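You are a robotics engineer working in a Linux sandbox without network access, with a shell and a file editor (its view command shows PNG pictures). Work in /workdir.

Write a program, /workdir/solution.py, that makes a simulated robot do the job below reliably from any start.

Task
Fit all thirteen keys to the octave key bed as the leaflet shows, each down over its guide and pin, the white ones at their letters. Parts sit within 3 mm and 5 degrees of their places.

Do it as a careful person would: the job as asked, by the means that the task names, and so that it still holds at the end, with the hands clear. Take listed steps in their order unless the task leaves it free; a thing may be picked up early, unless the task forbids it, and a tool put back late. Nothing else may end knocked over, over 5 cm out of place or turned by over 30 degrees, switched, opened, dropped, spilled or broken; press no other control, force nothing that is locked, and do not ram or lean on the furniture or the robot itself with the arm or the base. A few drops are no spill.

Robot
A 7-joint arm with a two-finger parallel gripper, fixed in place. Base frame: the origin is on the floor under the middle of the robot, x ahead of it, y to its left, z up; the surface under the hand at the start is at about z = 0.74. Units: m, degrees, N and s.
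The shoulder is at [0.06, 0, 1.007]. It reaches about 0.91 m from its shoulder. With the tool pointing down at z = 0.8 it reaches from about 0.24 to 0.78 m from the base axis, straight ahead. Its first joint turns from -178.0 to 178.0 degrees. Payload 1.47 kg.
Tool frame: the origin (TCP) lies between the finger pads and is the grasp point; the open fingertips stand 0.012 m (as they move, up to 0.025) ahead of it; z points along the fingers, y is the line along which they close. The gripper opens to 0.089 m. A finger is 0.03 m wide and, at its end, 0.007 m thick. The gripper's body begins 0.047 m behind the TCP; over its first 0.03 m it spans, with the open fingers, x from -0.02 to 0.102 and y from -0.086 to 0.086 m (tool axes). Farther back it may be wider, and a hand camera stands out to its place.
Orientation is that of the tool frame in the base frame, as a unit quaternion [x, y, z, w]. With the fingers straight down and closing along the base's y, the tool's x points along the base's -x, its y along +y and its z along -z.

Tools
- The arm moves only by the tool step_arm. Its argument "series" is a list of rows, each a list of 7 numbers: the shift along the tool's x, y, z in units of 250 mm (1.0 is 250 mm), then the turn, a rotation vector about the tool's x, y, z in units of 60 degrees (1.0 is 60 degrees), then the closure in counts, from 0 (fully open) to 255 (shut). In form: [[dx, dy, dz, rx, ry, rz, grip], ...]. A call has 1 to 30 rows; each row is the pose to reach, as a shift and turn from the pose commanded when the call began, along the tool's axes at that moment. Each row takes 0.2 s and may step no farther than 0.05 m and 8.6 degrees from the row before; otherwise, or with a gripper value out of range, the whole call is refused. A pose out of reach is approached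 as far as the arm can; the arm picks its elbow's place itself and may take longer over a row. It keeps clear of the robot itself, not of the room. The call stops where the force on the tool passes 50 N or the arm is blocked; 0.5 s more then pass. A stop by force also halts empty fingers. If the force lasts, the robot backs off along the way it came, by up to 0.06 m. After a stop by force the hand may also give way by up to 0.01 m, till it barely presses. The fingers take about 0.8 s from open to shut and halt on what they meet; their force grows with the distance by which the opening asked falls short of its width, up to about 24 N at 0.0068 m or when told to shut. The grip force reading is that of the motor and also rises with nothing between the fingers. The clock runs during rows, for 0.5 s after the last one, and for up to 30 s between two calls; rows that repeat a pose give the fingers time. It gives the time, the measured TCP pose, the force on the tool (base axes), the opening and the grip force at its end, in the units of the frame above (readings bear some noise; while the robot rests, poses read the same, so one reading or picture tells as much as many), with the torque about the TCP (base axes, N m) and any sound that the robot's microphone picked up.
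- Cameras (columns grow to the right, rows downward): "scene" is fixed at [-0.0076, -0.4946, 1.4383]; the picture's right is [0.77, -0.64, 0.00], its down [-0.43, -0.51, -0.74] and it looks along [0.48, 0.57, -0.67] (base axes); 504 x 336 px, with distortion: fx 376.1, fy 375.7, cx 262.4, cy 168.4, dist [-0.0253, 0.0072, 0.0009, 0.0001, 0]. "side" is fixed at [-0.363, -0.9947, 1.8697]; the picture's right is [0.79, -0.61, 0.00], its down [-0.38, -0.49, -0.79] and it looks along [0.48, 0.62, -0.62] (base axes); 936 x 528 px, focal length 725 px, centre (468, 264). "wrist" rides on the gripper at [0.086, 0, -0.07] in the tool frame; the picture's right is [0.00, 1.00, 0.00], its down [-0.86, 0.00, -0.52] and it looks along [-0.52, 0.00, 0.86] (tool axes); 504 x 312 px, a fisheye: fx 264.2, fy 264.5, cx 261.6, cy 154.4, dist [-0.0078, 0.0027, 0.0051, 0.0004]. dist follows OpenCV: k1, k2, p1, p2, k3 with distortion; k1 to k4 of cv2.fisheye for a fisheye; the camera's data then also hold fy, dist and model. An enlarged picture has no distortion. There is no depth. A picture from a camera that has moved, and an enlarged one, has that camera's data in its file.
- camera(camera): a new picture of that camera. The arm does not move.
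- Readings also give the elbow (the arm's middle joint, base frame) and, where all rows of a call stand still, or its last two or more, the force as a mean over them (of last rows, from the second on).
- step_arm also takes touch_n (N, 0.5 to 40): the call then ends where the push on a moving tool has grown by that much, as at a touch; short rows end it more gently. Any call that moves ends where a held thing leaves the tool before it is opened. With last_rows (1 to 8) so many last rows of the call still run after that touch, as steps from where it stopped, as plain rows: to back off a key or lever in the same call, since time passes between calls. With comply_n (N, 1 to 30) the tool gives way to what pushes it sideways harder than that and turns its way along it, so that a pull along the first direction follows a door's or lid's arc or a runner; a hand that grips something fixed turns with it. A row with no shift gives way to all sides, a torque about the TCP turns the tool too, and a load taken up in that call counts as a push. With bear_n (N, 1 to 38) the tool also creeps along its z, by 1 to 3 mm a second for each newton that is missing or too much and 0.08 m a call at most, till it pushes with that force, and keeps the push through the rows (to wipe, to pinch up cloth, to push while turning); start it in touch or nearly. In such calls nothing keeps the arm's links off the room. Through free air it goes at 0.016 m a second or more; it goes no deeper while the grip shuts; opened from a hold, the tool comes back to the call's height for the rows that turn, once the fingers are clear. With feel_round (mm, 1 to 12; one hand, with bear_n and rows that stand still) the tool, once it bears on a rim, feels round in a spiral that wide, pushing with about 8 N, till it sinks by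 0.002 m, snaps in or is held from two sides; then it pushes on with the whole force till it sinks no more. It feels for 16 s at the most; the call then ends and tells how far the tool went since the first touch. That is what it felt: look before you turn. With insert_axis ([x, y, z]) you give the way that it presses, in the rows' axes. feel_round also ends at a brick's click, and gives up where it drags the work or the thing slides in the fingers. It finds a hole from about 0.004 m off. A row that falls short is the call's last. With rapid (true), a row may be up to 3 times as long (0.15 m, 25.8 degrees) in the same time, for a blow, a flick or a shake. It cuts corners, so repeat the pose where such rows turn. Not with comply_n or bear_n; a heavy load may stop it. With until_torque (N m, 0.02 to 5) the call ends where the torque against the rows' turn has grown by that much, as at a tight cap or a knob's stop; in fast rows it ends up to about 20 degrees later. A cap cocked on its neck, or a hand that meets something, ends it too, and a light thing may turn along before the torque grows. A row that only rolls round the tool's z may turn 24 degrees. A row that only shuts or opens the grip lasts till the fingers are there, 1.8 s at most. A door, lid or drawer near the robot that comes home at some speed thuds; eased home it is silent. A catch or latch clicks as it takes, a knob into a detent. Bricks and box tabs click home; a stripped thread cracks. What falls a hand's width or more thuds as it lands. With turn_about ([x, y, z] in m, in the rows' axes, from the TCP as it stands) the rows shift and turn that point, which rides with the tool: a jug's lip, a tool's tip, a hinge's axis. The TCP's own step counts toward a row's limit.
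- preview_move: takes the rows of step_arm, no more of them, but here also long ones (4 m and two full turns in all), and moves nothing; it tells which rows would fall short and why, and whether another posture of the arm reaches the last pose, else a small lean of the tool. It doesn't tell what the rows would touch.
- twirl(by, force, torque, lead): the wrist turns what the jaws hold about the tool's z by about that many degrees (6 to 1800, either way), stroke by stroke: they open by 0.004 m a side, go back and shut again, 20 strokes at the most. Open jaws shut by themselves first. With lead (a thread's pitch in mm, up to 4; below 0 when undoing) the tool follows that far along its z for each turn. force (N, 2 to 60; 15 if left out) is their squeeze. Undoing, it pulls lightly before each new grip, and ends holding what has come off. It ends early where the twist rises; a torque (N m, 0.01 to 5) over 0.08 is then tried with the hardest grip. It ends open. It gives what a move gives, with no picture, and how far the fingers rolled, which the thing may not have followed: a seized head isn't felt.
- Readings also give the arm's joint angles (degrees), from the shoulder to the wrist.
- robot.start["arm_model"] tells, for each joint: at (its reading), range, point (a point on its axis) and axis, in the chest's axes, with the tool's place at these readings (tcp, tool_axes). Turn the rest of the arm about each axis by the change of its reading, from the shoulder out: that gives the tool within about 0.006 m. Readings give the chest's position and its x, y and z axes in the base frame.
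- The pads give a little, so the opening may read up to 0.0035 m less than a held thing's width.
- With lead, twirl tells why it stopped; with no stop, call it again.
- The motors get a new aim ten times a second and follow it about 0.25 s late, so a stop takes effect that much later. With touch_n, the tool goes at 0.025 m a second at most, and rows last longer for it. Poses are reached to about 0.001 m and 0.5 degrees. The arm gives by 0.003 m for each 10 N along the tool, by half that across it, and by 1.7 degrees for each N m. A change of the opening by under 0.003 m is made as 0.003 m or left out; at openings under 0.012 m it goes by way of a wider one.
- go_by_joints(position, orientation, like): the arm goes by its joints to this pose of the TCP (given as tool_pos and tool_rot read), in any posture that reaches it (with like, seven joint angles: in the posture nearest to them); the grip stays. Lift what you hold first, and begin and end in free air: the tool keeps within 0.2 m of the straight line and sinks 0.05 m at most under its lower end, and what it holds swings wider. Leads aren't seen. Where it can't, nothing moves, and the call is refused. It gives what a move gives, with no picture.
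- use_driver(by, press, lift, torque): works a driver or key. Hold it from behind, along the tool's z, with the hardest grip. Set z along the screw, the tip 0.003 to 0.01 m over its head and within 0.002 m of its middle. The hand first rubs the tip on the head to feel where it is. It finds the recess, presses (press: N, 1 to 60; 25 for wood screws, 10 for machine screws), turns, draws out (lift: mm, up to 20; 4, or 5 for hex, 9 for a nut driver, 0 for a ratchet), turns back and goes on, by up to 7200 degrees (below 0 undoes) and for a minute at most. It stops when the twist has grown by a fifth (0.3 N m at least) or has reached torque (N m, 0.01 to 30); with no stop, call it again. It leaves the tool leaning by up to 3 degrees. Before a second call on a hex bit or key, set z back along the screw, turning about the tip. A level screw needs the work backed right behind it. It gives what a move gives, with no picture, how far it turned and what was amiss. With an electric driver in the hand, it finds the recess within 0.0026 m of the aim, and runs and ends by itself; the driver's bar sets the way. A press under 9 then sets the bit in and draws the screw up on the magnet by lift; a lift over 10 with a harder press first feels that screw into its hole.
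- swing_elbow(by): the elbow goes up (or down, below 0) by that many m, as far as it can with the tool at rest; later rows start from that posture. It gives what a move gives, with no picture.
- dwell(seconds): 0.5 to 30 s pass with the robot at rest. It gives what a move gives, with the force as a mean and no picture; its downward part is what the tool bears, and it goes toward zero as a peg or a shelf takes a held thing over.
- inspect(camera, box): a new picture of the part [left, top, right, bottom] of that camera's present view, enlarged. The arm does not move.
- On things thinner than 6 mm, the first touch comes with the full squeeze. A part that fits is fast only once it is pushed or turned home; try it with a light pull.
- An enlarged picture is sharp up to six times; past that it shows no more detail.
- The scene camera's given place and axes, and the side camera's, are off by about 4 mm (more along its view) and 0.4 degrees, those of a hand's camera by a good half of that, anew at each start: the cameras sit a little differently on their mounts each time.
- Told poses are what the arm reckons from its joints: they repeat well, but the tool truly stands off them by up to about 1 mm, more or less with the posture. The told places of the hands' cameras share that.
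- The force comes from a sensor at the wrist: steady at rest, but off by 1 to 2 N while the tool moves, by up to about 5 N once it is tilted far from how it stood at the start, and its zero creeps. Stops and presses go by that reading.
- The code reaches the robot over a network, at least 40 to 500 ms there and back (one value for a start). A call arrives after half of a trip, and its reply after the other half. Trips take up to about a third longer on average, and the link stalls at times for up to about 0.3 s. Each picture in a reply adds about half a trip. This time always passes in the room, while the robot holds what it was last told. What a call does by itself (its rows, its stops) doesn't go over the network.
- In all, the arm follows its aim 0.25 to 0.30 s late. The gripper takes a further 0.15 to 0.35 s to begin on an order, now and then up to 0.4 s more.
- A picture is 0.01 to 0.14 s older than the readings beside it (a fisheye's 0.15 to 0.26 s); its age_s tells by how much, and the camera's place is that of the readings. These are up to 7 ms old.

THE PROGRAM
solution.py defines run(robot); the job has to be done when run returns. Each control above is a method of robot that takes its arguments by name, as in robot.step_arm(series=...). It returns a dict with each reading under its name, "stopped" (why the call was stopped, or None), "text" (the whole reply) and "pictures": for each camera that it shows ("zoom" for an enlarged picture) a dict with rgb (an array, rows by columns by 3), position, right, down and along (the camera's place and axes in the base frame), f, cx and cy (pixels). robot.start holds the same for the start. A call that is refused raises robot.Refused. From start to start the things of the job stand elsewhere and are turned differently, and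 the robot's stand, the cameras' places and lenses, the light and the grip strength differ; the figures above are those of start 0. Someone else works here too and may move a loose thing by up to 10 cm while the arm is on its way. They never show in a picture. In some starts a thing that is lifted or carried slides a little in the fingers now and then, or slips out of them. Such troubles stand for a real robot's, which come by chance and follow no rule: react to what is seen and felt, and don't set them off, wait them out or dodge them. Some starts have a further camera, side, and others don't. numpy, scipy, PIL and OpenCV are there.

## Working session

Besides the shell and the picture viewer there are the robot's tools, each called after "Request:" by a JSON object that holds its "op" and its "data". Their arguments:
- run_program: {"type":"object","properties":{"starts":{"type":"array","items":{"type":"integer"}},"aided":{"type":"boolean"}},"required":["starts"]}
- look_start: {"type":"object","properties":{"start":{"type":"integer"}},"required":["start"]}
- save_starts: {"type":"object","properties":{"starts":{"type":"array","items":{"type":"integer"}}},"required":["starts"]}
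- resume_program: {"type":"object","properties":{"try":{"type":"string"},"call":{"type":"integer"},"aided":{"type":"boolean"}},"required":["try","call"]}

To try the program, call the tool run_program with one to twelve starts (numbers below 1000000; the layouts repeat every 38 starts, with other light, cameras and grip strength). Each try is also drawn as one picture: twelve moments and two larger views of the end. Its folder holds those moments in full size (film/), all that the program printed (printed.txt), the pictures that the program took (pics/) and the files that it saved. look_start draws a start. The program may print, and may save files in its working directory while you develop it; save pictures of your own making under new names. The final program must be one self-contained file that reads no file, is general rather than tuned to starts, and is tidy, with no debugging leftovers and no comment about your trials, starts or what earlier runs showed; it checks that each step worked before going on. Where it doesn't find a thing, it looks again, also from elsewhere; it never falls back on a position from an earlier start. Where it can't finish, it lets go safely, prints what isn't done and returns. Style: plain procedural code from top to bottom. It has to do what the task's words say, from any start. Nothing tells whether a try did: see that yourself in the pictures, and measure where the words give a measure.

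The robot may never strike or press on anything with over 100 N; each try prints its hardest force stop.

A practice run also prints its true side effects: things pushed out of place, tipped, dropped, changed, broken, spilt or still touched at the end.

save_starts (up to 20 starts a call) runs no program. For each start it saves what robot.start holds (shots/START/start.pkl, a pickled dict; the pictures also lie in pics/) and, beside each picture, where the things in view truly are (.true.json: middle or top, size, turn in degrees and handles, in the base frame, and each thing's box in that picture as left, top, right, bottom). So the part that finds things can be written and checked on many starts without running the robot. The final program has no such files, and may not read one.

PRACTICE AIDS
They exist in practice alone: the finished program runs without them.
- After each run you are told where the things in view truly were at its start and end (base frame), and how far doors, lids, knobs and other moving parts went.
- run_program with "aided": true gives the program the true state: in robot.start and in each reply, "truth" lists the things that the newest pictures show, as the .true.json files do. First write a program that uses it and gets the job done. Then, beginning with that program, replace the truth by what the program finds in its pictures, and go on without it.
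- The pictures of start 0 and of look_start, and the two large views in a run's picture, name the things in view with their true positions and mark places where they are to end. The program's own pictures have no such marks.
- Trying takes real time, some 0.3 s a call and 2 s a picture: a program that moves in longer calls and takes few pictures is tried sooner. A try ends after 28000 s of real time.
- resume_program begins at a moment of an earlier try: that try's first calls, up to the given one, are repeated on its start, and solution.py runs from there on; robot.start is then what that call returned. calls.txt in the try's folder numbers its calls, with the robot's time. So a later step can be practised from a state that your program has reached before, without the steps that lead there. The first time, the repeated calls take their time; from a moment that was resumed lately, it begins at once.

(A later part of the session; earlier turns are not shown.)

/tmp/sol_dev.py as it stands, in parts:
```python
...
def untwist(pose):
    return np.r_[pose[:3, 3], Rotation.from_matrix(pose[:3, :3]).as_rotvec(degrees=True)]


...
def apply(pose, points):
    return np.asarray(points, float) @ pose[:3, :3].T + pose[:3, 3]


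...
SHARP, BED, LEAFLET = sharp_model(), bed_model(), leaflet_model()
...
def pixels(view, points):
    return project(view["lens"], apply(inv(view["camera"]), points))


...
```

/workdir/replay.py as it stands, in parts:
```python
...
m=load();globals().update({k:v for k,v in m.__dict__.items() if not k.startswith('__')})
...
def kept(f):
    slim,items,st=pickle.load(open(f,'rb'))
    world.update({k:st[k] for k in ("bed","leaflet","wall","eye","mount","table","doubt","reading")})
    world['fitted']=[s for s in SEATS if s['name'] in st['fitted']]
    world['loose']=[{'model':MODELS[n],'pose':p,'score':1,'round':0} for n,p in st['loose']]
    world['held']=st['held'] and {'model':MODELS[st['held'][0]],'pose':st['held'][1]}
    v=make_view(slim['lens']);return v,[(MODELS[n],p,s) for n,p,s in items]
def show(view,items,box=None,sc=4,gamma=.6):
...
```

```bash
cd /workdir && cat src/p5_pick.py
```

```text
# ---------------------------------------------------------------- picking a key up

def grip_pose(model, along, depth, face=0, flip=0, pitch=0, lean=0):
    """The tool's pose in the key's frame, and the key's width between the fingers.

    The hand comes from above the key, or from the face that is turned so far from its top; the fingertips
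    reach that deep past the face. Without a flip, the camera is on the side of the tail.
    """
    left, right = (-5.75, 5.75) if model is SHARP else (-11.3, 11.3) if along < -15 else TAILS[model["white"]]
    height = SHARP_HEIGHT if model is SHARP else KEY_HEIGHT
    width, thickness = (height, right - left) if face % 180 else (right - left, height)
    pose = (shift((left + right) / 2, along, height / 2) @ turn("y", face) @ shift(z=thickness / 2 - depth)
            @ turn("z", 90 + flip) @ turn("x", 180) @ turn("y", pitch) @ turn("x", lean) @ shift(z=-tip_depth(width)))
    return pose, width


def next_grip(model, rest):
    """How a key that rests in this way is best taken: for its seat, to lay it upright, or to stand it on end."""
    if rest == UPRIGHT:
        return grip_pose(model, *((-18, 18) if model is SHARP else (-48, 8)))[0]
    return grip_pose(model, 15, 8 if rest == ON_END else -2, 90 * (rest - 1), 180, 40)[0]


@functools.lru_cache(maxsize=None)
def grips(sharp):
    """The ways to take a key, the best first: (cost, how it can then be set down, the arguments of grip_pose)."""
    ways = []
    for face in (0, 90, 180, 270):
        places = ({-18: 0, -27: 1, -8: 1, 3: 3, 15: 12, -36: 12} if sharp else
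                  {-48: 0, -54: 1, -60: 2, -36: 12, -8: 12, 15: 13, 38: 16, 58: 20})
        if face:
            places = {3: 0, 15: 1, -12: 2, -30: 6} if sharp else {-8: 0, 15: 1, 38: 4, 58: 10, -48: 25}
        depths, leans = ((18, 12, 6), spread(21, 7)) if sharp and face % 180 == 0 else ((8, 3, -2), spread(14, 7))
        for along, depth, flip, pitch, lean in itertools.product(places, depths, (0, 180), spread(50, 10), leans):
            bite = depth + 15 * abs(np.sin(np.radians(pitch))) - abs(lean) / 5
            rest = UPRIGHT if not face else ON_END if (pitch if flip else -pitch) >= 40 else 1 + face // 90
            cost = (places[along] + 10 * (flip > 0) + (pitch != 0) * 8 + abs(pitch) / 3 + (lean != 0) * 10
                    + abs(lean) * 1.2 + 1.2 * (depths[0] - depth) + 60 * min(rest, 2))
            if bite > 5:
                ways.append((cost, rest, along, depth, face, flip, pitch, lean))
    return sorted(ways)


def can_rest(model, grip, width, rest):
    """Whether a key that is gripped so can be set down in that way, with the hand above the table."""
    tool = resting(model, rest) @ grip
    return tool[2, 2] < -0.57 and apply(tool, hand_points(width))[:, 2].min() > 0.5


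def spin_is_fine(pose):
    """A stretched arm cannot make up with its elbow for the wrist's dead angle."""
    return abs(to_polar(pose)[5]) < 166 or (norm(wrist_of(pose)) < 590 and pose[2, 2] < -0.95)


def plan_grip(key, limit=999, without=None):
    """The best grip that is in reach and has room: (cost, tool pose in the key's frame, width, opening), or None."""
    solids, model, best = things(without or key, thin=True), key["model"], None
    for cost, rest, *way in grips(model is SHARP):
        if cost >= (best[0] if best else limit):
            break
        grip, width = grip_pose(model, *way)
        pose, lean = key["pose"] @ grip, abs(way[-1])
        tips = apply(pose, grid((-15, 15), (-width / 2 - 5, width / 2 + 5), (tip_depth(width) - 1,)))
        if pose[2, 2] > -0.57 or gap(tips, solids).min() < 0.5 or tips[:, 2].min() < world["table"] + 1:
            continue
        if not (in_reach(pose) and in_reach(shift(z=60) @ pose, 6) and spin_is_fine(pose)
                and can_rest(model, grip_pose(model, *way[:-1])[0], width, rest)
                and gap(apply(grip, BODY_POINTS), model["solids"]).min() > 6):
            continue
        for slack, penalty in ((5.0, 0), (3.5, 1), (2.2, 6)):
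            opening = width / np.cos(np.radians(lean)) + 2 * slack + lean / 7
            points = hand_points(opening)
            if (not best or cost + penalty < best[0]) and all(
                    room_for(shift(z=height) @ pose, points, solids) > slack / 2.5 for height in (0, 12, 30, 60)):
                best = cost + penalty, grip, width, opening
    return best


def clear_height(key, pose):
    """How far over a grip pose the fingers are well above the key."""
    top = apply(key["pose"], key["model"]["corners"])[:, 2].max()
    return max(42.0, top + 16 - apply(pose, hand_points(30))[:, 2].min())


def pose_over(pose, height, points):
    """A free pose that far over a grip pose, drawn in as much as reach and room demand."""
    solids = things(thin=True)
    for pull in sorted(range(-60, 130, 6), key=abs):
        over = from_polar(to_polar(pose) + (-pull, 0, height, 0, 0, 0))
        if in_reach(over, 8) and room_for(over, points, solids) > 3:
            return over
    raise Trouble("no room over the key")


def lose(key, reason, fell=False):
    forget(key)
    world["lost"] = key | {"fell": fell or not is_upright(key["pose"])}
    raise Trouble(reason)


def confirm(key):
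    """Look at the key from where the hand is; returns whether it still lies, and points, as was thought."""
    model, solids = key["model"], things(key)
    view = close_look(apply(key["pose"], model["corners"] * (2.5, 1.2, 1)))
    if is_upright(key["pose"]):
        fits = [fit_key(view, model, key["pose"] @ turn("z", way), 18, solids, False)
                for way in ((0, 180) if model is SHARP else (0,))]
        fits = [(pose, score, hole_seen(view, model, pose)) for pose, score in fits]
        pose, score, hole = max(fits, key=lambda fit: fit[1] + 0.5 * fit[2])
        log("confirm", model["name"], [np.round(fit[1:], 2) for fit in fits], untwist(inv(key["pose"]) @ pose))  #DBG
        found = score > 0.55 and score + 0.5 * hole > 0.88
    else:
        pose, _ = search(view, model, key["pose"], grid(*[spread(3, 1)] * 3, (0,), (0,), (0,)), 1.0, solids)
        pose, score, _ = refine(view, model, pose, (1.5, 1.5, 1.5, 0.7, 0.7, 0.7), solids, (5, 4, 3, 2, 1.5, 1.25))
        log("confirm fallen", model["name"], score, untwist(inv(key["pose"]) @ pose))  #DBG
        sight = pose[:3, 3] - view["camera"][:3, 3]
        pose = shift(*sight * np.clip((key["pose"][2, 3] - pose[2, 3]) / sight[2], -0.03, 0.03)) @ pose
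        found = score > 0.45
    keep("confirm", view, [(model, pose, solids)])  #DBG
    if not found:
        lose(key, "the key is not where it was")
    turned = norm(untwist(inv(key["pose"]) @ pose)[3:])
    key["pose"] = pose
    return turned < 20


def take(key):
    """Grip a loose key and lift it."""
    for _ in range(3):
        plan = plan_grip(key)
        if not plan:
            lose(key, "no way to grip the key", True)
        _, grip, width, opening = plan
        log("grip", key["model"]["name"], plan[0], untwist(grip), opening)  #DBG
        set_opening(opening)
        pose = key["pose"] @ grip
        travel(pose_over(pose, max(85.0, clear_height(key, pose)), hand_points(opening)))
        if confirm(key):
            break
    else:
        lose(key, "the key was not seen for sure", True)
    _, grip, width, opening = plan_grip(key, plan[0] + 15) or plan
    pose = key["pose"] @ grip
    set_opening(opening)
    travel(pose_over(pose, clear_height(key, pose), hand_points(opening)))
    world["missed"] = True
    if not straight(shift(z=clear_height(key, pose) - 8) @ pose, rest=0) or not straight(pose, 14, touch_n=3):
        log("touch on the way down", untwist(inv(pose) @ tool_now()))  #DBG
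        if norm((tool_now() - pose)[:3, 3]) > 3.5:
            rise(70)
            lose(key, "the fingers met something on the way to the key")
        straight(shift(z=0.8) @ tool_now())
    move_fingers(0)
    log("gripped", opening_now(), width, world["reading"]["gripper_force"], untwist(inv(pose) @ tool_now()))  #DBG
    aslant = 1 - abs(grip[:3, 1]).max()
    if not -2.0 < opening_now() - width < 1.6 + 22 * np.sqrt(aslant):
        move_fingers(opening)
        rise(70)
        lose(key, "the fingers did not close on the key")
    forget(key)
    world["missed"] = False
    in_hand = inv(between(world["aim"], tool_now(), 0.6)) @ key["pose"]
    world["held"] = {"model": key["model"], "pose": between_pads(in_hand, grip, width)}
    rise(CARRY_Z)


def pad_frame(in_hand):
    """The key's frame, turned about its length so that x runs from pad to pad and z towards the hand."""
    frames = [turn("y", face) for face in (0, 90, 180, 270)]
    return max(frames, key=lambda frame: abs((in_hand @ frame)[1, 0]) - 0.3 * (in_hand @ frame)[2, 2])


def between_pads(pose, grip, width):
    """A key's pose in the hand after the pads have centred it and, as the opening tells, squared it to their faces."""
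    tips = apply(grip, (0, 0, tip_depth(width)))
    across, middle = (pose @ pad_frame(pose))[:3, 0], apply(pose, tips)
    square = np.degrees(np.cross(across, (0, np.sign(across[1]), 0))) * (opening_now() < width + 0.7)
    return shift(*middle * (1, 0, 1)) @ twist(np.r_[0, 0, 0, square]) @ shift(*-middle) @ pose


def look_in_hand(view, solids):
    """Fit the held key in this picture and note its pose in the hand; returns the fit's score.

    One picture tells little about depth, so the known depth and pitch are kept unless the key has slid.
    """
    held = world["held"]
    frame = pad_frame(held["pose"])
    model, start = in_frame_of(frame, held["model"]), view["tool"] @ held["pose"] @ frame
    firm, free, reaches = (0.5, 0.7, 0.08, 0.06, 0.2, 0.5), (0.5, 3, 2, 3, 0.2, 0.5), (5, 4, 3, 2, 1.5, 1.25)
    pose, support, count = refine(view, model, start, firm, solids, reaches)
    loose = [refine(view, model, pose, free, solids)]
    log("in hand", model["name"], support, count, untwist(inv(start) @ pose), "free", loose[0][1], untwist(inv(pose) @ loose[0][0]))  #DBG
    if support < max(0.65, loose[0][1] - 0.2) or abs(untwist(inv(start) @ pose)[1]) > 1.0:
        pivot = apply(inv(held["pose"] @ frame), (0, 0, 20))
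        twists = grid(spread(0.6, 0.6), spread(9, 1), spread(5, 1), spread(2, 1), (0,), (0,))
        for angle, drop in itertools.product((0, 4, 8, 13, *range(-4, -45, -4)), (0, 10)):
            guess = start @ shift(*pivot - (0, 0, drop)) @ turn("x", angle) @ shift(*-pivot)
            loose.append(refine(view, model, search(view, model, guess, twists, 0.9, solids)[0], free, solids, reaches))
        pose, support, _ = max(loose, key=lambda fit: fit[1] * min(1, fit[2] / 50)
                               - 0.003 * norm(untwist(inv(start) @ fit[0])))
        log("SLID", support, untwist(inv(start) @ pose))  #DBG
    if support > 0.55:
        held["pose"] = inv(view["tool"]) @ pose @ inv(frame)
        view["held"] = placed_at(pose, model["solids"])
    return support


def look_at_hand():
    return close_look(apply(tool_now(), grid((-22, 90), (-42, 42), (22,))))


def grip_suits_bed():
    """Whether the key sits in the fingers so that it can go into its seat."""
    model = world["held"]["model"]
    tips = inv(world["held"]["pose"]) @ shift(z=tip_depth(opening_now()))
    tilt = np.degrees(np.arccos(np.clip(-tips[2, 2], -1, 1)))
    along = (-32, 10) if model is SHARP else (-64, -44)
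    heights = (7, 18) if model is SHARP else (9, 16)
    return (tips[1, 0] > 0 and tilt < 7 and opening_now() < 2 * model["corners"][:, 0].max() + 0.8
            and along[0] < tips[1, 3] < along[1] and heights[0] < tips[2, 3] < heights[1])


# ---------------------------------------------------------------- setting a key down, and pushing one free

def free_spot(rest):
    """A pose on the table, among the keys' old places, for the held key to rest in and to be taken from."""
    held = world["held"]
    model, solids = held["model"], things(thin=True)
    centre, here = world["bed"][:3, 3], tool_now()[:3, 3]
    places = grid(spread(360, 20), spread(360, 20), (10,)) + centre
    places = places[on_known_table(places) & (gap(places, solids) > 22)]
    places = [place for place in places if all(norm(place - other) > 90 for other in world["avoid"])]
    places.sort(key=lambda place: norm(place - centre) + 0.3 * norm(place - here) - 2 * min(gap(place[None], solids)[0], 60))
    now, later = hand_points(opening_now() + 10), hand_points(42)
    for margin in (25, 12, 5):
        for place, angle in itertools.product(places, (0, 45, -45, 90, -90, 135, -135, 180)):
            pose = on_table(*place[:2], heading(place - SHOULDER) + angle - 90) @ resting(model, rest)
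            tools = ((pose @ inv(held["pose"]), now), (pose @ next_grip(model, rest), later))
            if not all(in_reach(shift(z=height) @ tool, 20) and to_polar(tool)[0] > 280 and abs(to_polar(tool)[5]) < 145
                       for tool, _ in tools for height in (0, CARRY_Z)):
                continue
            skin = apply(pose, model["skin"])
            if (gap(skin, joined([solids, tall_things()])).min() > margin and on_known_table(skin, 25).all()
                    and all(room_for(shift(z=6) @ tool, points, solids) > 4
                            and room_for(shift(z=80) @ tool, points, solids) > 12 for tool, points in tools)):
                return pose
    return None


def lay_down():
    """Set the held key down on a free place of the table, upright if the grip allows it, and let go of it."""
    held = world["held"]
    model = held["model"]
    for rest in range(len(RESTS)):
        spot = free_spot(rest) if can_rest(model, inv(held["pose"]), opening_now(), rest) else None
        if spot is not None:
            break
    else:
        raise Trouble("no free place to set the key down")
    log("lay down at", rest, untwist(spot))  #DBG
    travel(shift(z=CARRY_Z) @ spot @ inv(held["pose"]))
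    view = look_at_hand()
    look_in_hand(view, things())
    keep("laying", view, [(model, view["tool"] @ held["pose"], joined([]))])  #DBG
    if not can_rest(model, inv(held["pose"]), opening_now(), rest):
        raise Trouble("the key has turned in the fingers")
    straight(shift(z=CARRY_Z - 15) @ spot @ inv(held["pose"]), rest=0)
    straight(shift(z=-9) @ spot @ inv(held["pose"]), 10, touch_n=3 if rest == ON_END else 6)
    off = (tool_now() @ held["pose"] - spot)[:3, 3]
    log("laid", off)  #DBG
    if off[2] > 15:
        world["avoid"].append(spot[:3, 3])
        rise(60)
        raise Trouble("something lies where the key was to be set down")
    world["held"] = None
    move_fingers(opening_now() + 10)
    key = {"model": model, "pose": shift(*off[:2]) @ spot, "score": 1.0, "round": world["round"]}
    world["loose"].append(key)
    rise(max(70.0, clear_height(key, world["aim"])))


def pushing_poses(key, frame):
    """Poses of the shut fingers 6 mm behind a key, to push it along the frame's y; the least leaning ones first."""
    points, solids = hand_points(0), placed_at(key["pose"], key["model"]["solids"])
    skin = apply(inv(frame) @ key["pose"], key["model"]["skin"])
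    rear = skin[skin[:, 1] < skin[:, 1].min() + 14]
    middle = (rear[:, 0].min() + rear[:, 0].max()) / 2
    outward = turn("z", heading(frame[:3, 3] - SHOULDER) - heading(frame[:, 0]))
    choices = grid((0, 12, 24, 33, 41), spread(24, 12), spread(8, 4), spread(30, 30), (0, 180, 90, -90))
    for lean, sway, aside, *spin in sorted(choices, key=lambda choice: norm(choice * (1, 1.2, 4, 0.6, 0))):
        pose = (outward @ twist((0, 0, 0, sway, -lean, 0)) @ inv(outward) @ turn("z", sum(spin)) @ turn("x", 180)
                @ shift(z=-tip_depth(0)))
        pose = frame @ shift(middle + aside, -130, rear[:, 2].min() + 5 - apply(pose, points)[:, 2].min()) @ pose
        for _ in range(8):
            pose = shift(*frame[:3, 1] * gap(apply(pose, points), solids).min()) @ pose
        if gap(apply(pose, points[points[:, 2] > -20]), solids).min() < 1:
            yield shift(*-6 * frame[:3, 1]) @ pose


def end_of_push(start, way):
    """Where a push ends: a hand that leans outward rights itself as it comes nearer, with its tips at one height."""
    polar = to_polar(shift(*way) @ start)
    polar[4] += max(0.0, min(-polar[4], 0.25 * (to_polar(start)[0] - polar[0])))
    before, after = (apply(pose, hand_points(0))[:, 2].min() for pose in (start, from_polar(polar)))
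    return shift(z=before - after) @ from_polar(polar)


def plan_push(key):
    """A push that brings a wedged or far key where it can be gripped: (first tool pose, way), or None."""
    model, solids, points = key["model"], things(key, thin=True), hand_points(0)
    level = on_table(*apply(key["pose"], model["corners"].mean(0))[:2], heading(key["pose"][:, 1]) - 90)
    skin = apply(key["pose"], model["skin"])
    for limit, side in itertools.product((25, 60) if is_upright(key["pose"]) else (150,), (0, 180, 90, 270)):
        frame = level @ turn("z", side)
        for way in np.arange(30, 171, 20)[:, None] * frame[:3, 1]:
            swept = np.vstack([skin + share * way for share in np.linspace(0.2, 1, 5)])
            if (gap(swept, joined([solids, tall_things()])).min() > -1.2 and on_known_table(skin + way, 70).all()
                    and plan_grip(key | {"pose": shift(*way - 12 * frame[:3, 1]) @ key["pose"]}, limit, key)):
                break
        else:
            continue
        for start in pushing_poses(key, frame):
            poses = [between(start, end_of_push(start, way), share) for share in np.linspace(0, 1, 7)]
            poses += [shift(z=height) @ pose for pose in (poses[0], poses[-1]) for height in (20, 50)]
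            if all(in_reach(pose, 6) and spin_is_fine(pose) and room_for(pose, points, solids) > 1 for pose in poses):
                return start, way
    return None


def push_free(key, start, way):
    """Push a key that cannot be gripped where it lies to a better place."""
    log("NOTE push", to_polar(start), way)  #DBG
    world["missed"] = False
    set_opening(0)
    travel(pose_over(start, clear_height(key, start), hand_points(0)))
    if straight(shift(z=clear_height(key, start) - 8) @ start, rest=0) and straight(start, 14, touch_n=3):
        straight(end_of_push(start, way), 14, touch_n=6)
        straight(shift(*-4 * way / norm(way)) @ world["aim"])
    rise(70)
    forget(key)
    world["lost"] = key | {"pose": shift(*way) @ key["pose"], "fell": not is_upright(key["pose"])}
```

```bash
cd /workdir && cat src/p6_place.py src/p7_run.py src/dbg.py replay.py build.py
```

```text
# ---------------------------------------------------------------- fitting a key to the bed

HOVER_Z = FELT_Z + SHARP_HEIGHT + 7
PIN_SEARCH = np.vstack([ring(0, 0, 0, 0.9, 6), ring(0, 0, 0, 1.7, 10)])[:, :2]


def over_seat(job):
    """The tool's pose for the key's underside at the job's height, with its head and tail set aside."""
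    model, (across, along) = job["seat"]["model"], job["tail"]
    angle = np.degrees((job["head"] - across) / (model["hole"][1] - model["pocket"][1]))
    aside = (shift(across, along, job["height"] - FELT_Z) @ shift(*model["hole"]) @ turn("z", angle)
             @ shift(*-model["hole"]))
    return job["bed"] @ job["seat"]["pose"] @ aside @ inv(world["held"]["pose"])


def hole_and_pocket(job, tool):
    """How far the held key's pin hole and guide pocket stand beside their places, and their heights."""
    model = job["seat"]["model"]
    points = np.array([model["hole"], model["pocket"]])
    return apply(inv(job["bed"] @ job["seat"]["pose"]) @ tool @ world["held"]["pose"], points) - points + (0, 0, FELT_Z)


def wrench(job):
    """Force and torque on the tool in the bed's axes, less what they were in free air."""
    axes, reading = job["bed"][:3, :3].T, world["reading"]
    return np.r_[axes @ reading.get("mean force", reading["contact_force"]), axes @ reading["ft_torque"]] - job["zero"]


def move_key(job, touch=None, **changes):
    """Bring the key gently to a new height or offset; returns whether it got there without a touch."""
    job.update(changes)
    arrived = straight(over_seat(job), 2.5, 3, **({"touch_n": touch} if touch else {}))
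    log("   key", job["height"], np.array(job["tail"], float), job["head"], "is", hole_and_pocket(job, tool_now()).ravel(), "W", wrench(job), "" if arrived else "TOUCH")  #DBG
    return arrived


def look_at_seat(job):
    """One picture for both the key in the hand and the bed under it; returns the two fits' scores."""
    view = look_at_hand()
    key_seen = look_in_hand(view, things())
    hole = hole_seen(view, job["seat"]["model"], view["tool"] @ world["held"]["pose"])
    log("hole", hole)  #DBG
    solids = joined([view["held"], things(BED)])
    bed, _ = search(view, BED, job["bed"], level_twists(2, 2, 0, 0.4, 110), 0.4, solids)
    bed, bed_seen, count = refine(view, BED, bed, (1.5, 1.5, 0.3, 0.05, 0.05, 0.15), solids, (3, 2, 1.5, 1.25))
    log("bed from here", bed_seen, count, untwist(inv(world["bed"]) @ bed), "aim", untwist(inv(world["aim"]) @ view["tool"]))  #DBG
    keep("seat", view, [(world["held"]["model"], view["tool"] @ world["held"]["pose"], things()), (BED, bed, solids)])  #DBG
    if count > 45 and bed_seen > 0.5:
        job["bed"] = bed
    job["seen"] = hole_and_pocket(job, view["tool"])
    world["aim"] = between(world["aim"], view["tool"], 0.6)
    return key_seen > 0.55 and hole > 0.4, bed_seen > 0.5 or count <= 45


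def release_height(job):
    """How low the key's underside can go before the opened fingers would meet its neighbours."""
    points, solids = hand_points(opening_now() + 4), things()
    points = points[points[:, 2] > 14]
    for height in np.arange(FELT_Z + 0.7, GUIDE_Z, 0.5):
        if gap(apply(over_seat(job | {"height": height}), points), solids).min() > 1.0:
            return height
    return GUIDE_Z


def line_up(job, height):
    """Come down to a height over the pin, and nudge the key until it stands as it should."""
    move_key(job, 3, height=height)
    for _ in range(3):
        hole, pocket = hole_and_pocket(job, tool_now())
        if max(norm(hole[:2] - job["tail"]), abs(pocket[0] - job["head"])) < 0.75:
            return
        world["aim"] = between(world["aim"], tool_now(), 0.4)
        move_key(job)


def rests_on_top(job):
    """Whether the key is borne up by more than friction at its sides explains."""
    force = wrench(job)[:3]
    return force[2] - 0.5 * norm(force[:2]) > 0.45


def tail_bears(job):
    """Whether it is the tail that rests on something, rather than the head."""
    _, push, _, torque, _, _ = wrench(job)
    return torque - 0.037 * push > (-0.04 if job["height"] > PIN_Z - 4.5 else 0.09)


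def feel_round(job, tails, heads):
    """While the key rests on the tip of its pin or on an edge, try the next offset; returns whether it came free."""
    push = wrench(job)[:2]
    while rests_on_top(job):
        if not (tails and heads):
            return False
        if tail_bears(job):
            tails.sort(key=lambda tail: 3 * norm(tail) + norm(tail - job["tail"]) - np.clip(push @ tail, -1, 1))
            move_key(job, tail=tails.pop(0))
        else:
            move_key(job, head=heads.pop(0))
    job["tail"] = job["tail"] + np.clip(0.2 * wrench(job)[:2], -0.6, 0.6)
    return True


def lower_key(job):
    """Lower the key step by step over its pin, past its neighbour and over its guide; returns whether it went in."""
    beside = job["seat"]["model"]["white"] not in (None, 0)
    job.update(tail=np.zeros(2), head=0.8 * beside)
    line_up(job, PIN_Z + 5.5)
    job["zero"] = job["zero"] + wrench(job)
    tails, heads = list(PIN_SEARCH), [1.5, 2.2, 0.0] * beside + [0.8, -0.8, 1.5, -1.5]
    for height in np.arange(PIN_Z + 2.6, GUIDE_Z - 3, -2.2):
        if beside and height < GUIDE_Z + 2.5 < job["height"]:
            job["head"], heads = -0.1, [-0.8, 0.7, -1.5, 1.4]
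        move_key(job, height=height)
        if not feel_round(job, tails, heads):
            return False
    move_key(job, 4, height=release_height(job))
    look_at_seat(job)
    log("before letting go", job["seen"].ravel())  #DBG
    return job["seen"][0, 2] < PIN_Z - 7 and job["seen"][1, 2] < GUIDE_Z - 2


def hover(job, height):
    """Hold the key at a height over its seat, and see that it sits well in the fingers and the bed is there."""
    job.update(height=height)
    straight(over_seat(job), 10, 2)
    key_seen, bed_seen = look_at_seat(job)
    if not key_seen or not grip_suits_bed():
        raise Trouble("the key sits badly in the fingers")
    if not bed_seen:
        world["bed_lost"] = True
        raise Trouble("the bed is not where it was")


def seat_key(seat):
    """Put the held key into its seat and let go of it."""
    job = {"seat": seat, "bed": world["bed"], "height": CARRY_Z, "head": 0.0, "tail": np.zeros(2), "zero": np.zeros(6)}
    travel(over_seat(job))
    hover(job, CARRY_Z)
    for _ in range(3):
        hover(job, HOVER_Z)
        if lower_key(job):
            break
    else:
        rise(CARRY_Z - job["height"])
        raise Trouble("the key does not go into its seat")
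    world["held"] = None
    move_fingers(opening_now() + 4.5)
    rise(55)
    world["fitted"].append(seat)


def lift_of(views, seat, pitch):
    """How far the key is seen to stand over its seat at its higher end, or None where it is not seen there."""
    model, pose, solids = seat["model"], world["bed"] @ seat["pose"], things(seat)
    near, _ = search(views, model, pose, level_twists(1.6, 1.2, 0.8, 0.4, 60), 0.4, solids)
    fits = [refine(views, model, near, (0.8, 0.8, 0.3, 0.05, 0.3, 0.7), solids, (2, 1.5, 1.25))]
    fits += [refine(views, model, pose @ shift(z=lift), (0.8, 0.8, 3, pitch, 1, 0.7), solids, (5, 4, 3, 2, 1.5, 1.25))
             for lift in (0, 7)]
    fitted, support, _ = fits[int(np.argmax([fit[1] - 0.07 * rank for rank, fit in enumerate(fits)]))]
    log("seated", seat["name"], [round(fit[1], 2) for fit in fits], untwist(inv(pose) @ fitted))  #DBG
    return apply(inv(pose) @ fitted, [model["hole"], model["pocket"]])[:, 2].max() if support > 0.55 else None


def press_down(seat):
    """Press a key that has stuck on its way down with the shut fingers."""
    model = seat["model"]
    pose = world["bed"] @ seat["pose"] @ grip_pose(model, 0 if model is SHARP else -48, 0)[0]
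    log("NOTE press", seat["name"])  #DBG
    set_opening(0)
    travel(shift(z=40) @ pose)
    straight(shift(z=-2) @ pose, 8, touch_n=8)
    rise(55)


def unseat(seat):
    world["fitted"] = [other for other in world["fitted"] if other is not seat]
    world["lost"] = {"model": seat["model"], "pose": world["bed"] @ seat["pose"], "fell": True}
    raise Trouble(f"the key {seat['name']} is not down in its seat")


def check_seat(seat):
    """See that the key under the hand is down in its seat."""
    model = seat["model"]
    for pressed in (False, True):
        view = close_look(apply(world["bed"] @ seat["pose"], model["corners"] * (2.5, 1.15, 1)))
        keep("seated", view, [(model, world["bed"] @ seat["pose"], things(seat))])  #DBG
        lift = lift_of(view, seat, 0.05)
        if lift is not None and lift < 3 + pressed:
            return
        if lift is None or pressed:
            unseat(seat)
        press_down(seat)


def check_all():
    """Look at the whole row from two sides, and see that every key is down in its seat."""
    set_opening(FULL_OPENING)
    views = []
    for roll in (24, -24):
        if look_from(world["bed"][:3, 3] + (0, 0, 30), 290, 0, 20, roll):
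            view = close_look(apply(world["bed"], BED["corners"]))
            bed, support = fit_bed(view, world["bed"], 5)
            log("bed at the end", support, untwist(inv(world["bed"]) @ bed))  #DBG
            if support < 0.5:
                world["bed_lost"] = True
                raise Trouble("the bed is not where it was")
            view["camera"] = world["bed"] @ inv(bed) @ view["camera"]
            keep("final", view, [(seat["model"], world["bed"] @ seat["pose"], things(seat)) for seat in SEATS])  #DBG
            views.append(view)
    for seat in SEATS:
        lift = lift_of(views, seat, 2)
        if lift is None:
            unseat(seat)
        if lift > 2.5:
            press_down(seat)
            check_seat(seat)


# ---------------------------------------------------------------- the job

def next_key(model):
    """The loose key of this kind that is easiest to take; one that has fallen over comes first."""
    if not loose_keys(model):
        survey()
    if not loose_keys(model):
        world["lost"] = {"model": model, "pose": world["bed"], "fell": True}
        raise Trouble("the key was not found")
    return min(loose_keys(model),
               key=lambda key: (plan_grip(key, 30) or (40,))[0] - 20 * key["score"] + 99 * is_upright(key["pose"]))


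def next_step():
    """Do what is due next; returns whether the job is done."""
    waiting = [seat for seat in SEATS if not is_fitted(seat)]
    world["loose"] = [key for key in world["loose"] if still_to_take(key["model"])]
    if world["bed_lost"]:
        refind_bed()
    elif world["held"]:
        lay_down()
    elif world["lost"]:
        lost, world["lost"] = world["lost"], None
        look_for(lost)
    elif not waiting:
        check_all()
        return True
    else:
        log("=====", waiting[0]["name"])  #DBG
        key = next_key(waiting[0]["model"])
        push = None if plan_grip(key, 30 if world["missed"] else 999) else plan_push(key)
        if push:
            push_free(key, *push)
            return False
        take(key)
        if grip_suits_bed():
            seat_key(waiting[0])
            check_seat(waiting[0])
    return False


def fit_keys():
    """Go on step by step, for as long as keys keep going in."""
    most, steps, reason = 0, 0, "the key did not come to lie so that it could be fitted"
    while steps < 45:
        try:
            if next_step():
                return
        except Trouble as trouble:
            log("TROUBLE", trouble)  #DBG
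            reason, steps = trouble, steps + 1
        most, steps = max(most, len(world["fitted"])), 0 if len(world["fitted"]) > most else steps + 1
    raise Trouble(reason)


def let_go():
    """Set down what is still held and lift the hand clear."""
    for _ in range(3):
        try:
            if world["held"]:
                lay_down()
            rise(40)
            return
        except Trouble as trouble:
            print("while letting go:", trouble)


def run(robot):
    start = robot.start
    world.update(robot=robot, reading=start, arm=start["arm_model"], lens=start["pictures"]["wrist"], closure=0,
                 eye=np.eye(4), mounts=[], doubt=5.0, table=740.0, headroom=275.0, bed=None, bed_lost=False,
                 leaflet=None, wall=None, loose=[], fitted=[], held=None, lost=None, missed=False,
                 ground=[], odd=[], avoid=[], round=0)
    world["aim"] = tool_now()
    hand_view(world["lens"])
    try:
        rise(max(0.0, 1120 - tool_now()[2, 3]))
        locate_bed()
        locate_leaflet_and_wall()
        calibrate()
        survey(at_least=4)
        fit_keys()
    except Trouble as trouble:
        print("Stopped:", trouble)
        print("Not fitted:", ", ".join(seat["name"] for seat in SEATS if not is_fitted(seat)) or "none, but not checked")
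        let_go()
import os, pickle, time
_LOG = {"f": None, "level": 2, "n": 0, "t0": time.time(), "echo": False, "keys": {'ft_torque', 'gripper_force', 'tool_pos', 'opening', "joints allow a turn about the tool's z of", 'contact_force', 'stopped', 'chest axes', 'text', 'elbow', 'pictures', 't', 'joint angles', 'tool_rot', 'chest position', 'mean force', 'truth'} | {f"stopped in row {i}" for i in range(31)}}
np.set_printoptions(precision=2, suppress=True, linewidth=200, legacy="1.25")
def log(*a, level=1):
    if level > _LOG["level"]: return
    s = " ".join(f"{x:.2f}" if isinstance(x, (float, np.floating)) else str(x) for x in a)
    if _LOG["echo"]: print(s); return
    if _LOG["f"] is None: _LOG["f"] = open("log.txt", "w")
    r = world.get("reading") or {}
    _LOG["f"].write(f"[{r.get('t')}|{world.get('calls')}] {s}\n"); _LOG["f"].flush()
def overlay(view, items, sc=1.5):
    im = cv2.resize(np.uint8(255*(view["rgb"][:, :, ::-1]/255)**.8), None, fx=sc, fy=sc, interpolation=cv2.INTER_CUBIC)
    for model, pose, solids in items:
        _, spots, normal, mo = seen_edges(view, model, pose, solids)
        if not len(spots): continue
        u = max(1, .38 * pixels_per_mm(mo)); off, w = nearest_edges(view, spots, normal, 1.25 * u); off /= u
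        for p, ok in zip((spots + .5) * sc - .5, (abs(off) < .75) & (w > .15)):
            cv2.circle(im, (int(p[0] * 16), int(p[1] * 16)), 14, (0, 255, 0) if ok else (255, 0, 255), -1, cv2.LINE_AA, 4)
    return im
def keep(name, view, items=()):
    _LOG["n"] += 1
    os.makedirs("dbg", exist_ok=True)
    base = f"dbg/{_LOG['n']:03d}_{name.replace(' ', '_')}"
    cv2.imwrite(base + ".jpg", overlay(view, items))
    slim = {k: v for k, v in view.items() if k not in ("rgb", "log", "smooth", "slopes")}
    state = {k: world.get(k) for k in ("bed", "leaflet", "wall", "eye", "mount", "table", "doubt")}
    state["ground"] = world["ground"]
    state["fitted"] = [s["name"] for s in world["fitted"]]
    state["loose"] = [(k["model"]["name"], k["pose"]) for k in world["loose"]]
    state["held"] = world["held"] and (world["held"]["model"]["name"], world["held"]["pose"])
    state["reading"] = {k: v for k, v in world["reading"].items() if k != "pictures"}
    pickle.dump((slim, [(m.get("name", "bed"), p, s) for m, p, s in items], state), open(base + ".pkl", "wb"))
    log("kept", base)

def restore(path):
    _, _, st = pickle.load(open(path, "rb"))
    models = {x["name"]: x for x in WHITES + [SHARP]}
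    world.update({k: st[k] for k in ("bed", "leaflet", "wall", "eye", "mount", "table", "doubt")})
    world["mounts"] = [untwist(st["mount"])] * 30
    world["fitted"] = [s for s in SEATS if s["name"] in st["fitted"]]
    world["loose"] = [{"model": models[n], "pose": p, "score": .9, "round": 0} for n, p in st["loose"]]
    world["ground"] = st.get("ground") or [k["pose"][:2, 3] for k in world["loose"]]
    world["round"] = 1
"""Load kept views of a run: views(run) -> list of (name, view, items, state); sets world."""
import sys,glob,os,json,pickle; sys.path.insert(0,'/workdir')
from build import load
m=load();globals().update({k:v for k,v in m.__dict__.items() if not k.startswith('__')})
MODELS={x['name']:x for x in WHITES+[SHARP]};MODELS['bed']=BED
def kept(f):
    slim,items,st=pickle.load(open(f,'rb'))
    world.update({k:st[k] for k in ("bed","leaflet","wall","eye","mount","table","doubt","reading")})
    world['fitted']=[s for s in SEATS if s['name'] in st['fitted']]
    world['loose']=[{'model':MODELS[n],'pose':p,'score':1,'round':0} for n,p in st['loose']]
    world['held']=st['held'] and {'model':MODELS[st['held'][0]],'pose':st['held'][1]}
    v=make_view(slim['lens']);return v,[(MODELS[n],p,s) for n,p,s in items]
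def show(view,items,box=None,sc=4,gamma=.6):
    im=np.uint8(255*(view['rgb'][:,:,::-1]/255)**gamma)
    x0,y0,x1,y1=box or (0,0,im.shape[1],im.shape[0])
    im=cv2.resize(im[y0:y1,x0:x1],None,fx=sc,fy=sc,interpolation=cv2.INTER_CUBIC)
    for (model,pose,solids),c in zip(items,[(0,255,0),(255,0,255),(0,255,255)]*9):
        _,sp,_,_=seen_edges(view,model,pose,solids)
        for p in (sp-(x0,y0)+.5)*sc-.5: cv2.circle(im,(int(p[0]*16),int(p[1]*16)),20,c,-1,cv2.LINE_AA,4)
    return im
import sys,glob,re
def build(dev=True,parts=None):
    t='\n\n'.join(open(f).read().rstrip()+'\n' for f in sorted(glob.glob('/workdir/src/p[0-9]_*.py')) if parts is None or int(f.split('/')[-1][1]) in parts)
    if dev: return t+'\n\n'+open('/workdir/src/dbg.py').read()
    return ''.join(l for l in t.splitlines(True) if not l.rstrip().endswith('#DBG')).rstrip()+'\n'
def load(parts=None):
    import types
    m=types.ModuleType('sol');src=build(True,parts);open('/tmp/sol_dev.py','w').write(src);exec(compile(src,'/tmp/sol_dev.py','exec'),m.__dict__);m._LOG['echo']=True;return m
if __name__=='__main__':
    t=build(len(sys.argv)<2);compile(t,'solution.py','exec');open('/workdir/solution.py','w').write(t);print(len(t.splitlines()),'lines')
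```

```bash
cd /workdir && cat /tmp/ff.py; echo ------; cat /tmp/ff2.py; echo -----; cat /tmp/lr.py; echo ----; cat exp.py; echo ----; cat /tmp/e2.py; ls runs; ls runs/026_start66/dbg | head -150 | tr '\n' ' '
```

```text
import time,sys,os
from replay import *
_LOG=m._LOG;_LOG['echo']=True;_LOG['level']=3
def test(run,ns,model):
    vs=[kept(glob.glob(f'runs/{run}/dbg/{n:03d}_*.pkl')[0])[0] for n in ns]
    world['loose']=[k for k in world['loose'] if k['model'] is not model or model is SHARP]
    t=time.time();sc,p=find_fallen(vs,model);print(run,ns,round(sc,2),untwist(p), apply(p,model['corners'].mean(0)),round(time.time()-t,1))
    return vs,p
vs,p=test('018_start4',[12,13,14,15],WHITES[2])
cv2.imwrite('/tmp/m.png',np.vstack([np.hstack([cv2.resize(m.overlay(v,[(WHITES[2],p,things())]),(600,600)) for v in vs[i:i+2]]) for i in (0,2)]))
test('018_start4',[16,17,18,19],WHITES[2])
test('018_start4',[1,2,3,4],WHITES[2])
------
exec(open('/tmp/ff.py').read().split("vs,p=test")[0])
vs,p=test('021_start9',[101,102,103,104],WHITES[7])
for v in vs: print(untwist(v['camera']), len(straight_edges(v,things())))
print([(k['model']['name'],k['pose'][:3,3]) for k in world['loose']])
cv2.imwrite('/tmp/m.png',np.vstack([np.hstack([cv2.resize(m.overlay(v,[(WHITES[7],p,things())]),(500,500)) for v in vs[i:i+2]]) for i in (0,2)]))
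-----
from replay import *
m._LOG['level']=0
n=0
for f in sorted(glob.glob('runs/0[12][0-9]_start*/dbg/*confirm.pkl')):
    try: v,items=kept(f)
    except Exception as e: continue
    if items[0][0] is not SHARP or not is_upright(items[0][1]): continue
    n+=1
    if not looks_right(v,SHARP,items[0][1]): print(f, refine(v,SHARP,items[0][1],ON_TABLE,joined([]))[1:])
print(n)
----
import sys,glob
from build import build
open('solution.py','w').write(build()+'\n\n'+'''
def begin(robot):
    start = robot.start
    lens = start["pictures"].get("wrist") or robot.camera(camera="wrist")["pictures"]["wrist"]
    world.update(robot=robot, reading=start, lens=lens, closure=0, eye=np.eye(4), doubt=5.0,
                 table=740.0, bed=None, leaflet=None, wall=None, loose=[], fitted=[], held=None, lost=None,
                 ground=[], round=0, mounts=[], headroom=0.0, avoid=[], odd=[], bed_lost=False, missed=False)
    world["arm"] = start.get("arm_model") or pickle.load(open("/workdir/shots/0/start.pkl", "rb"))["arm_model"]
    world["aim"] = tool_now()
    world["mount"] = inv(tool_now()) @ told_pose(world["lens"])
'''+open(sys.argv[1]).read())
----
def run(robot):
    begin(robot)
    restore("/workdir/runs/021_start9/dbg/086_seated.pkl")
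    world["closure"] = 180
    try:
        fit_keys()
    except Trouble as t:
        print("Stopped", t)
002_start1
004_start5
005_start5
006_start5
007_start5
008_start22
008_start31
008_start35
008_start5
009_start5
010_start5
011_start5
012_start5
013_start0
013_start2
013_start31
013_start6
014_start1
014_start3
014_start4
014_start7
014_start8
014_start9
015_start4
016_start8
017_start8
018_start4
019_start4
020_start8
021_start1
021_start12
021_start16
021_start2
021_start22
021_start3
021_start37
021_start9
022_start9
023_start10
023_start11
023_start13
023_start14
023_start15
023_start17
023_start18
023_start19
023_start20
023_start21
023_start23
023_start24
024_start25
024_start26
024_start27
024_start28
024_start29
024_start30
024_start32
024_start33
024_start34
024_start35
024_start36
024_start42
025_start20
026_start43
026_start45
026_start47
026_start49
026_start50
026_start58
026_start60
026_start64
026_start66
026_start69
026_start70
026_start71
001_bed.jpg 001_bed.pkl 002_leaflet.jpg 002_leaflet.pkl 003_leaflet.jpg 003_leaflet.pkl 004_calib.jpg 004_calib.pkl 005_calib.jpg 005_calib.pkl 006_calib.jpg 006_calib.pkl 007_calib.jpg 007_calib.pkl 008_calib.jpg 008_calib.pkl 009_calib.jpg 009_calib.pkl 010_calib.jpg 010_calib.pkl 011_keys.jpg 011_keys.pkl 012_keys.jpg 012_keys.pkl 013_keys.jpg 013_keys.pkl 014_keys.jpg 014_keys.pkl 015_confirm.jpg 015_confirm.pkl 016_fallen.jpg 016_fallen.pkl 017_fallen.jpg 017_fallen.pkl 018_fallen.jpg 018_fallen.pkl 019_fallen.jpg 019_fallen.pkl 020_fallen.jpg 020_fallen.pkl 021_fallen.jpg 021_fallen.pkl 022_fallen.jpg 022_fallen.pkl 023_fallen.jpg 023_fallen.pkl 024_keys.jpg 024_keys.pkl 025_keys.jpg 025_keys.pkl 026_keys.jpg 026_keys.pkl 027_keys.jpg 027_keys.pkl 028_keys.jpg 028_keys.pkl 029_keys.jpg 029_keys.pkl 030_keys.jpg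 030_keys.pkl 031_keys.jpg 031_keys.pkl 032_keys.jpg 032_keys.pkl 033_keys.jpg 033_keys.pkl 034_keys.jpg 034_keys.pkl 035_confirm.jpg 035_confirm.pkl 036_seat.jpg 036_seat.pkl 037_seat.jpg 037_seat.pkl 038_seat.jpg 038_seat.pkl 039_seated.jpg 039_seated.pkl 040_confirm.jpg 040_confirm.pkl 041_seat.jpg 041_seat.pkl 042_seat.jpg 042_seat.pkl 043_seat.jpg 043_seat.pkl 044_seated.jpg 044_seated.pkl 045_confirm.jpg 045_confirm.pkl 046_seat.jpg 046_seat.pkl 047_seat.jpg 047_seat.pkl 048_seat.jpg 048_seat.pkl 049_seated.jpg 049_seated.pkl 050_confirm.jpg 050_confirm.pkl 051_laying.jpg 051_laying.pkl 052_confirm.jpg 052_confirm.pkl 053_seat.jpg 053_seat.pkl 054_seat.jpg 054_seat.pkl 055_seat.jpg 055_seat.pkl 056_seated.jpg 056_seated.pkl 057_confirm.jpg 057_confirm.pkl 058_keys.jpg 058_keys.pkl 059_fallen.jpg 059_fallen.pkl 060_fallen.jpg 060_fallen.pkl 061_fallen.jpg 061_fallen.pkl 062_fallen.jpg 062_fallen.pkl 063_keys.jpg 063_keys.pkl 064_keys.jpg 064_keys.pkl 065_confirm.jpg 065_confirm.pkl 066_keys.jpg 066_keys.pkl 067_confirm.jpg 067_confirm.pkl 068_keys.jpg 068_keys.pkl 069_confirm.jpg 069_confirm.pkl 070_keys.jpg 070_keys.pkl 071_confirm.jpg 071_confirm.pkl 072_laying.jpg 072_laying.pkl 073_confirm.jpg 073_confirm.pkl 074_keys.jpg 074_keys.pkl 075_confirm.jpg 075_confirm.pkl 
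```

```bash
cd /workdir && cat > /tmp/u.py <<'E'
from replay import *
ims=[]
for n in (16,17,18,19):
    v,items=kept(f'runs/026_start66/dbg/{n:03d}_fallen.pkl')
    model,p,s=items[0]
    print(untwist(p))
    sp=pixels(v,apply(p,SHARP['corners']))
    c=sp.mean(0).astype(int)
    x0,y0=max(0,c[0]-110),max(0,c[1]-110)
    im=show(v,[],(x0,y0,x0+220,y0+220),3,.45)
    ims.append(cv2.resize(im,(600,600)))
cv2.imwrite('/tmp/m.png',np.vstack([np.hstack(ims[:2]),np.hstack(ims[2:])]))
E
python3 - < /tmp/u.py
```

```text
[ 468.78  254.3   770.34  -68.56 -164.24   -1.8 ]
[ 468.78  254.3   770.34  -68.56 -164.24   -1.8 ]
[ 468.78  254.3   770.34  -68.56 -164.24   -1.8 ]
[ 468.78  254.3   770.34  -68.56 -164.24   -1.8 ]
```

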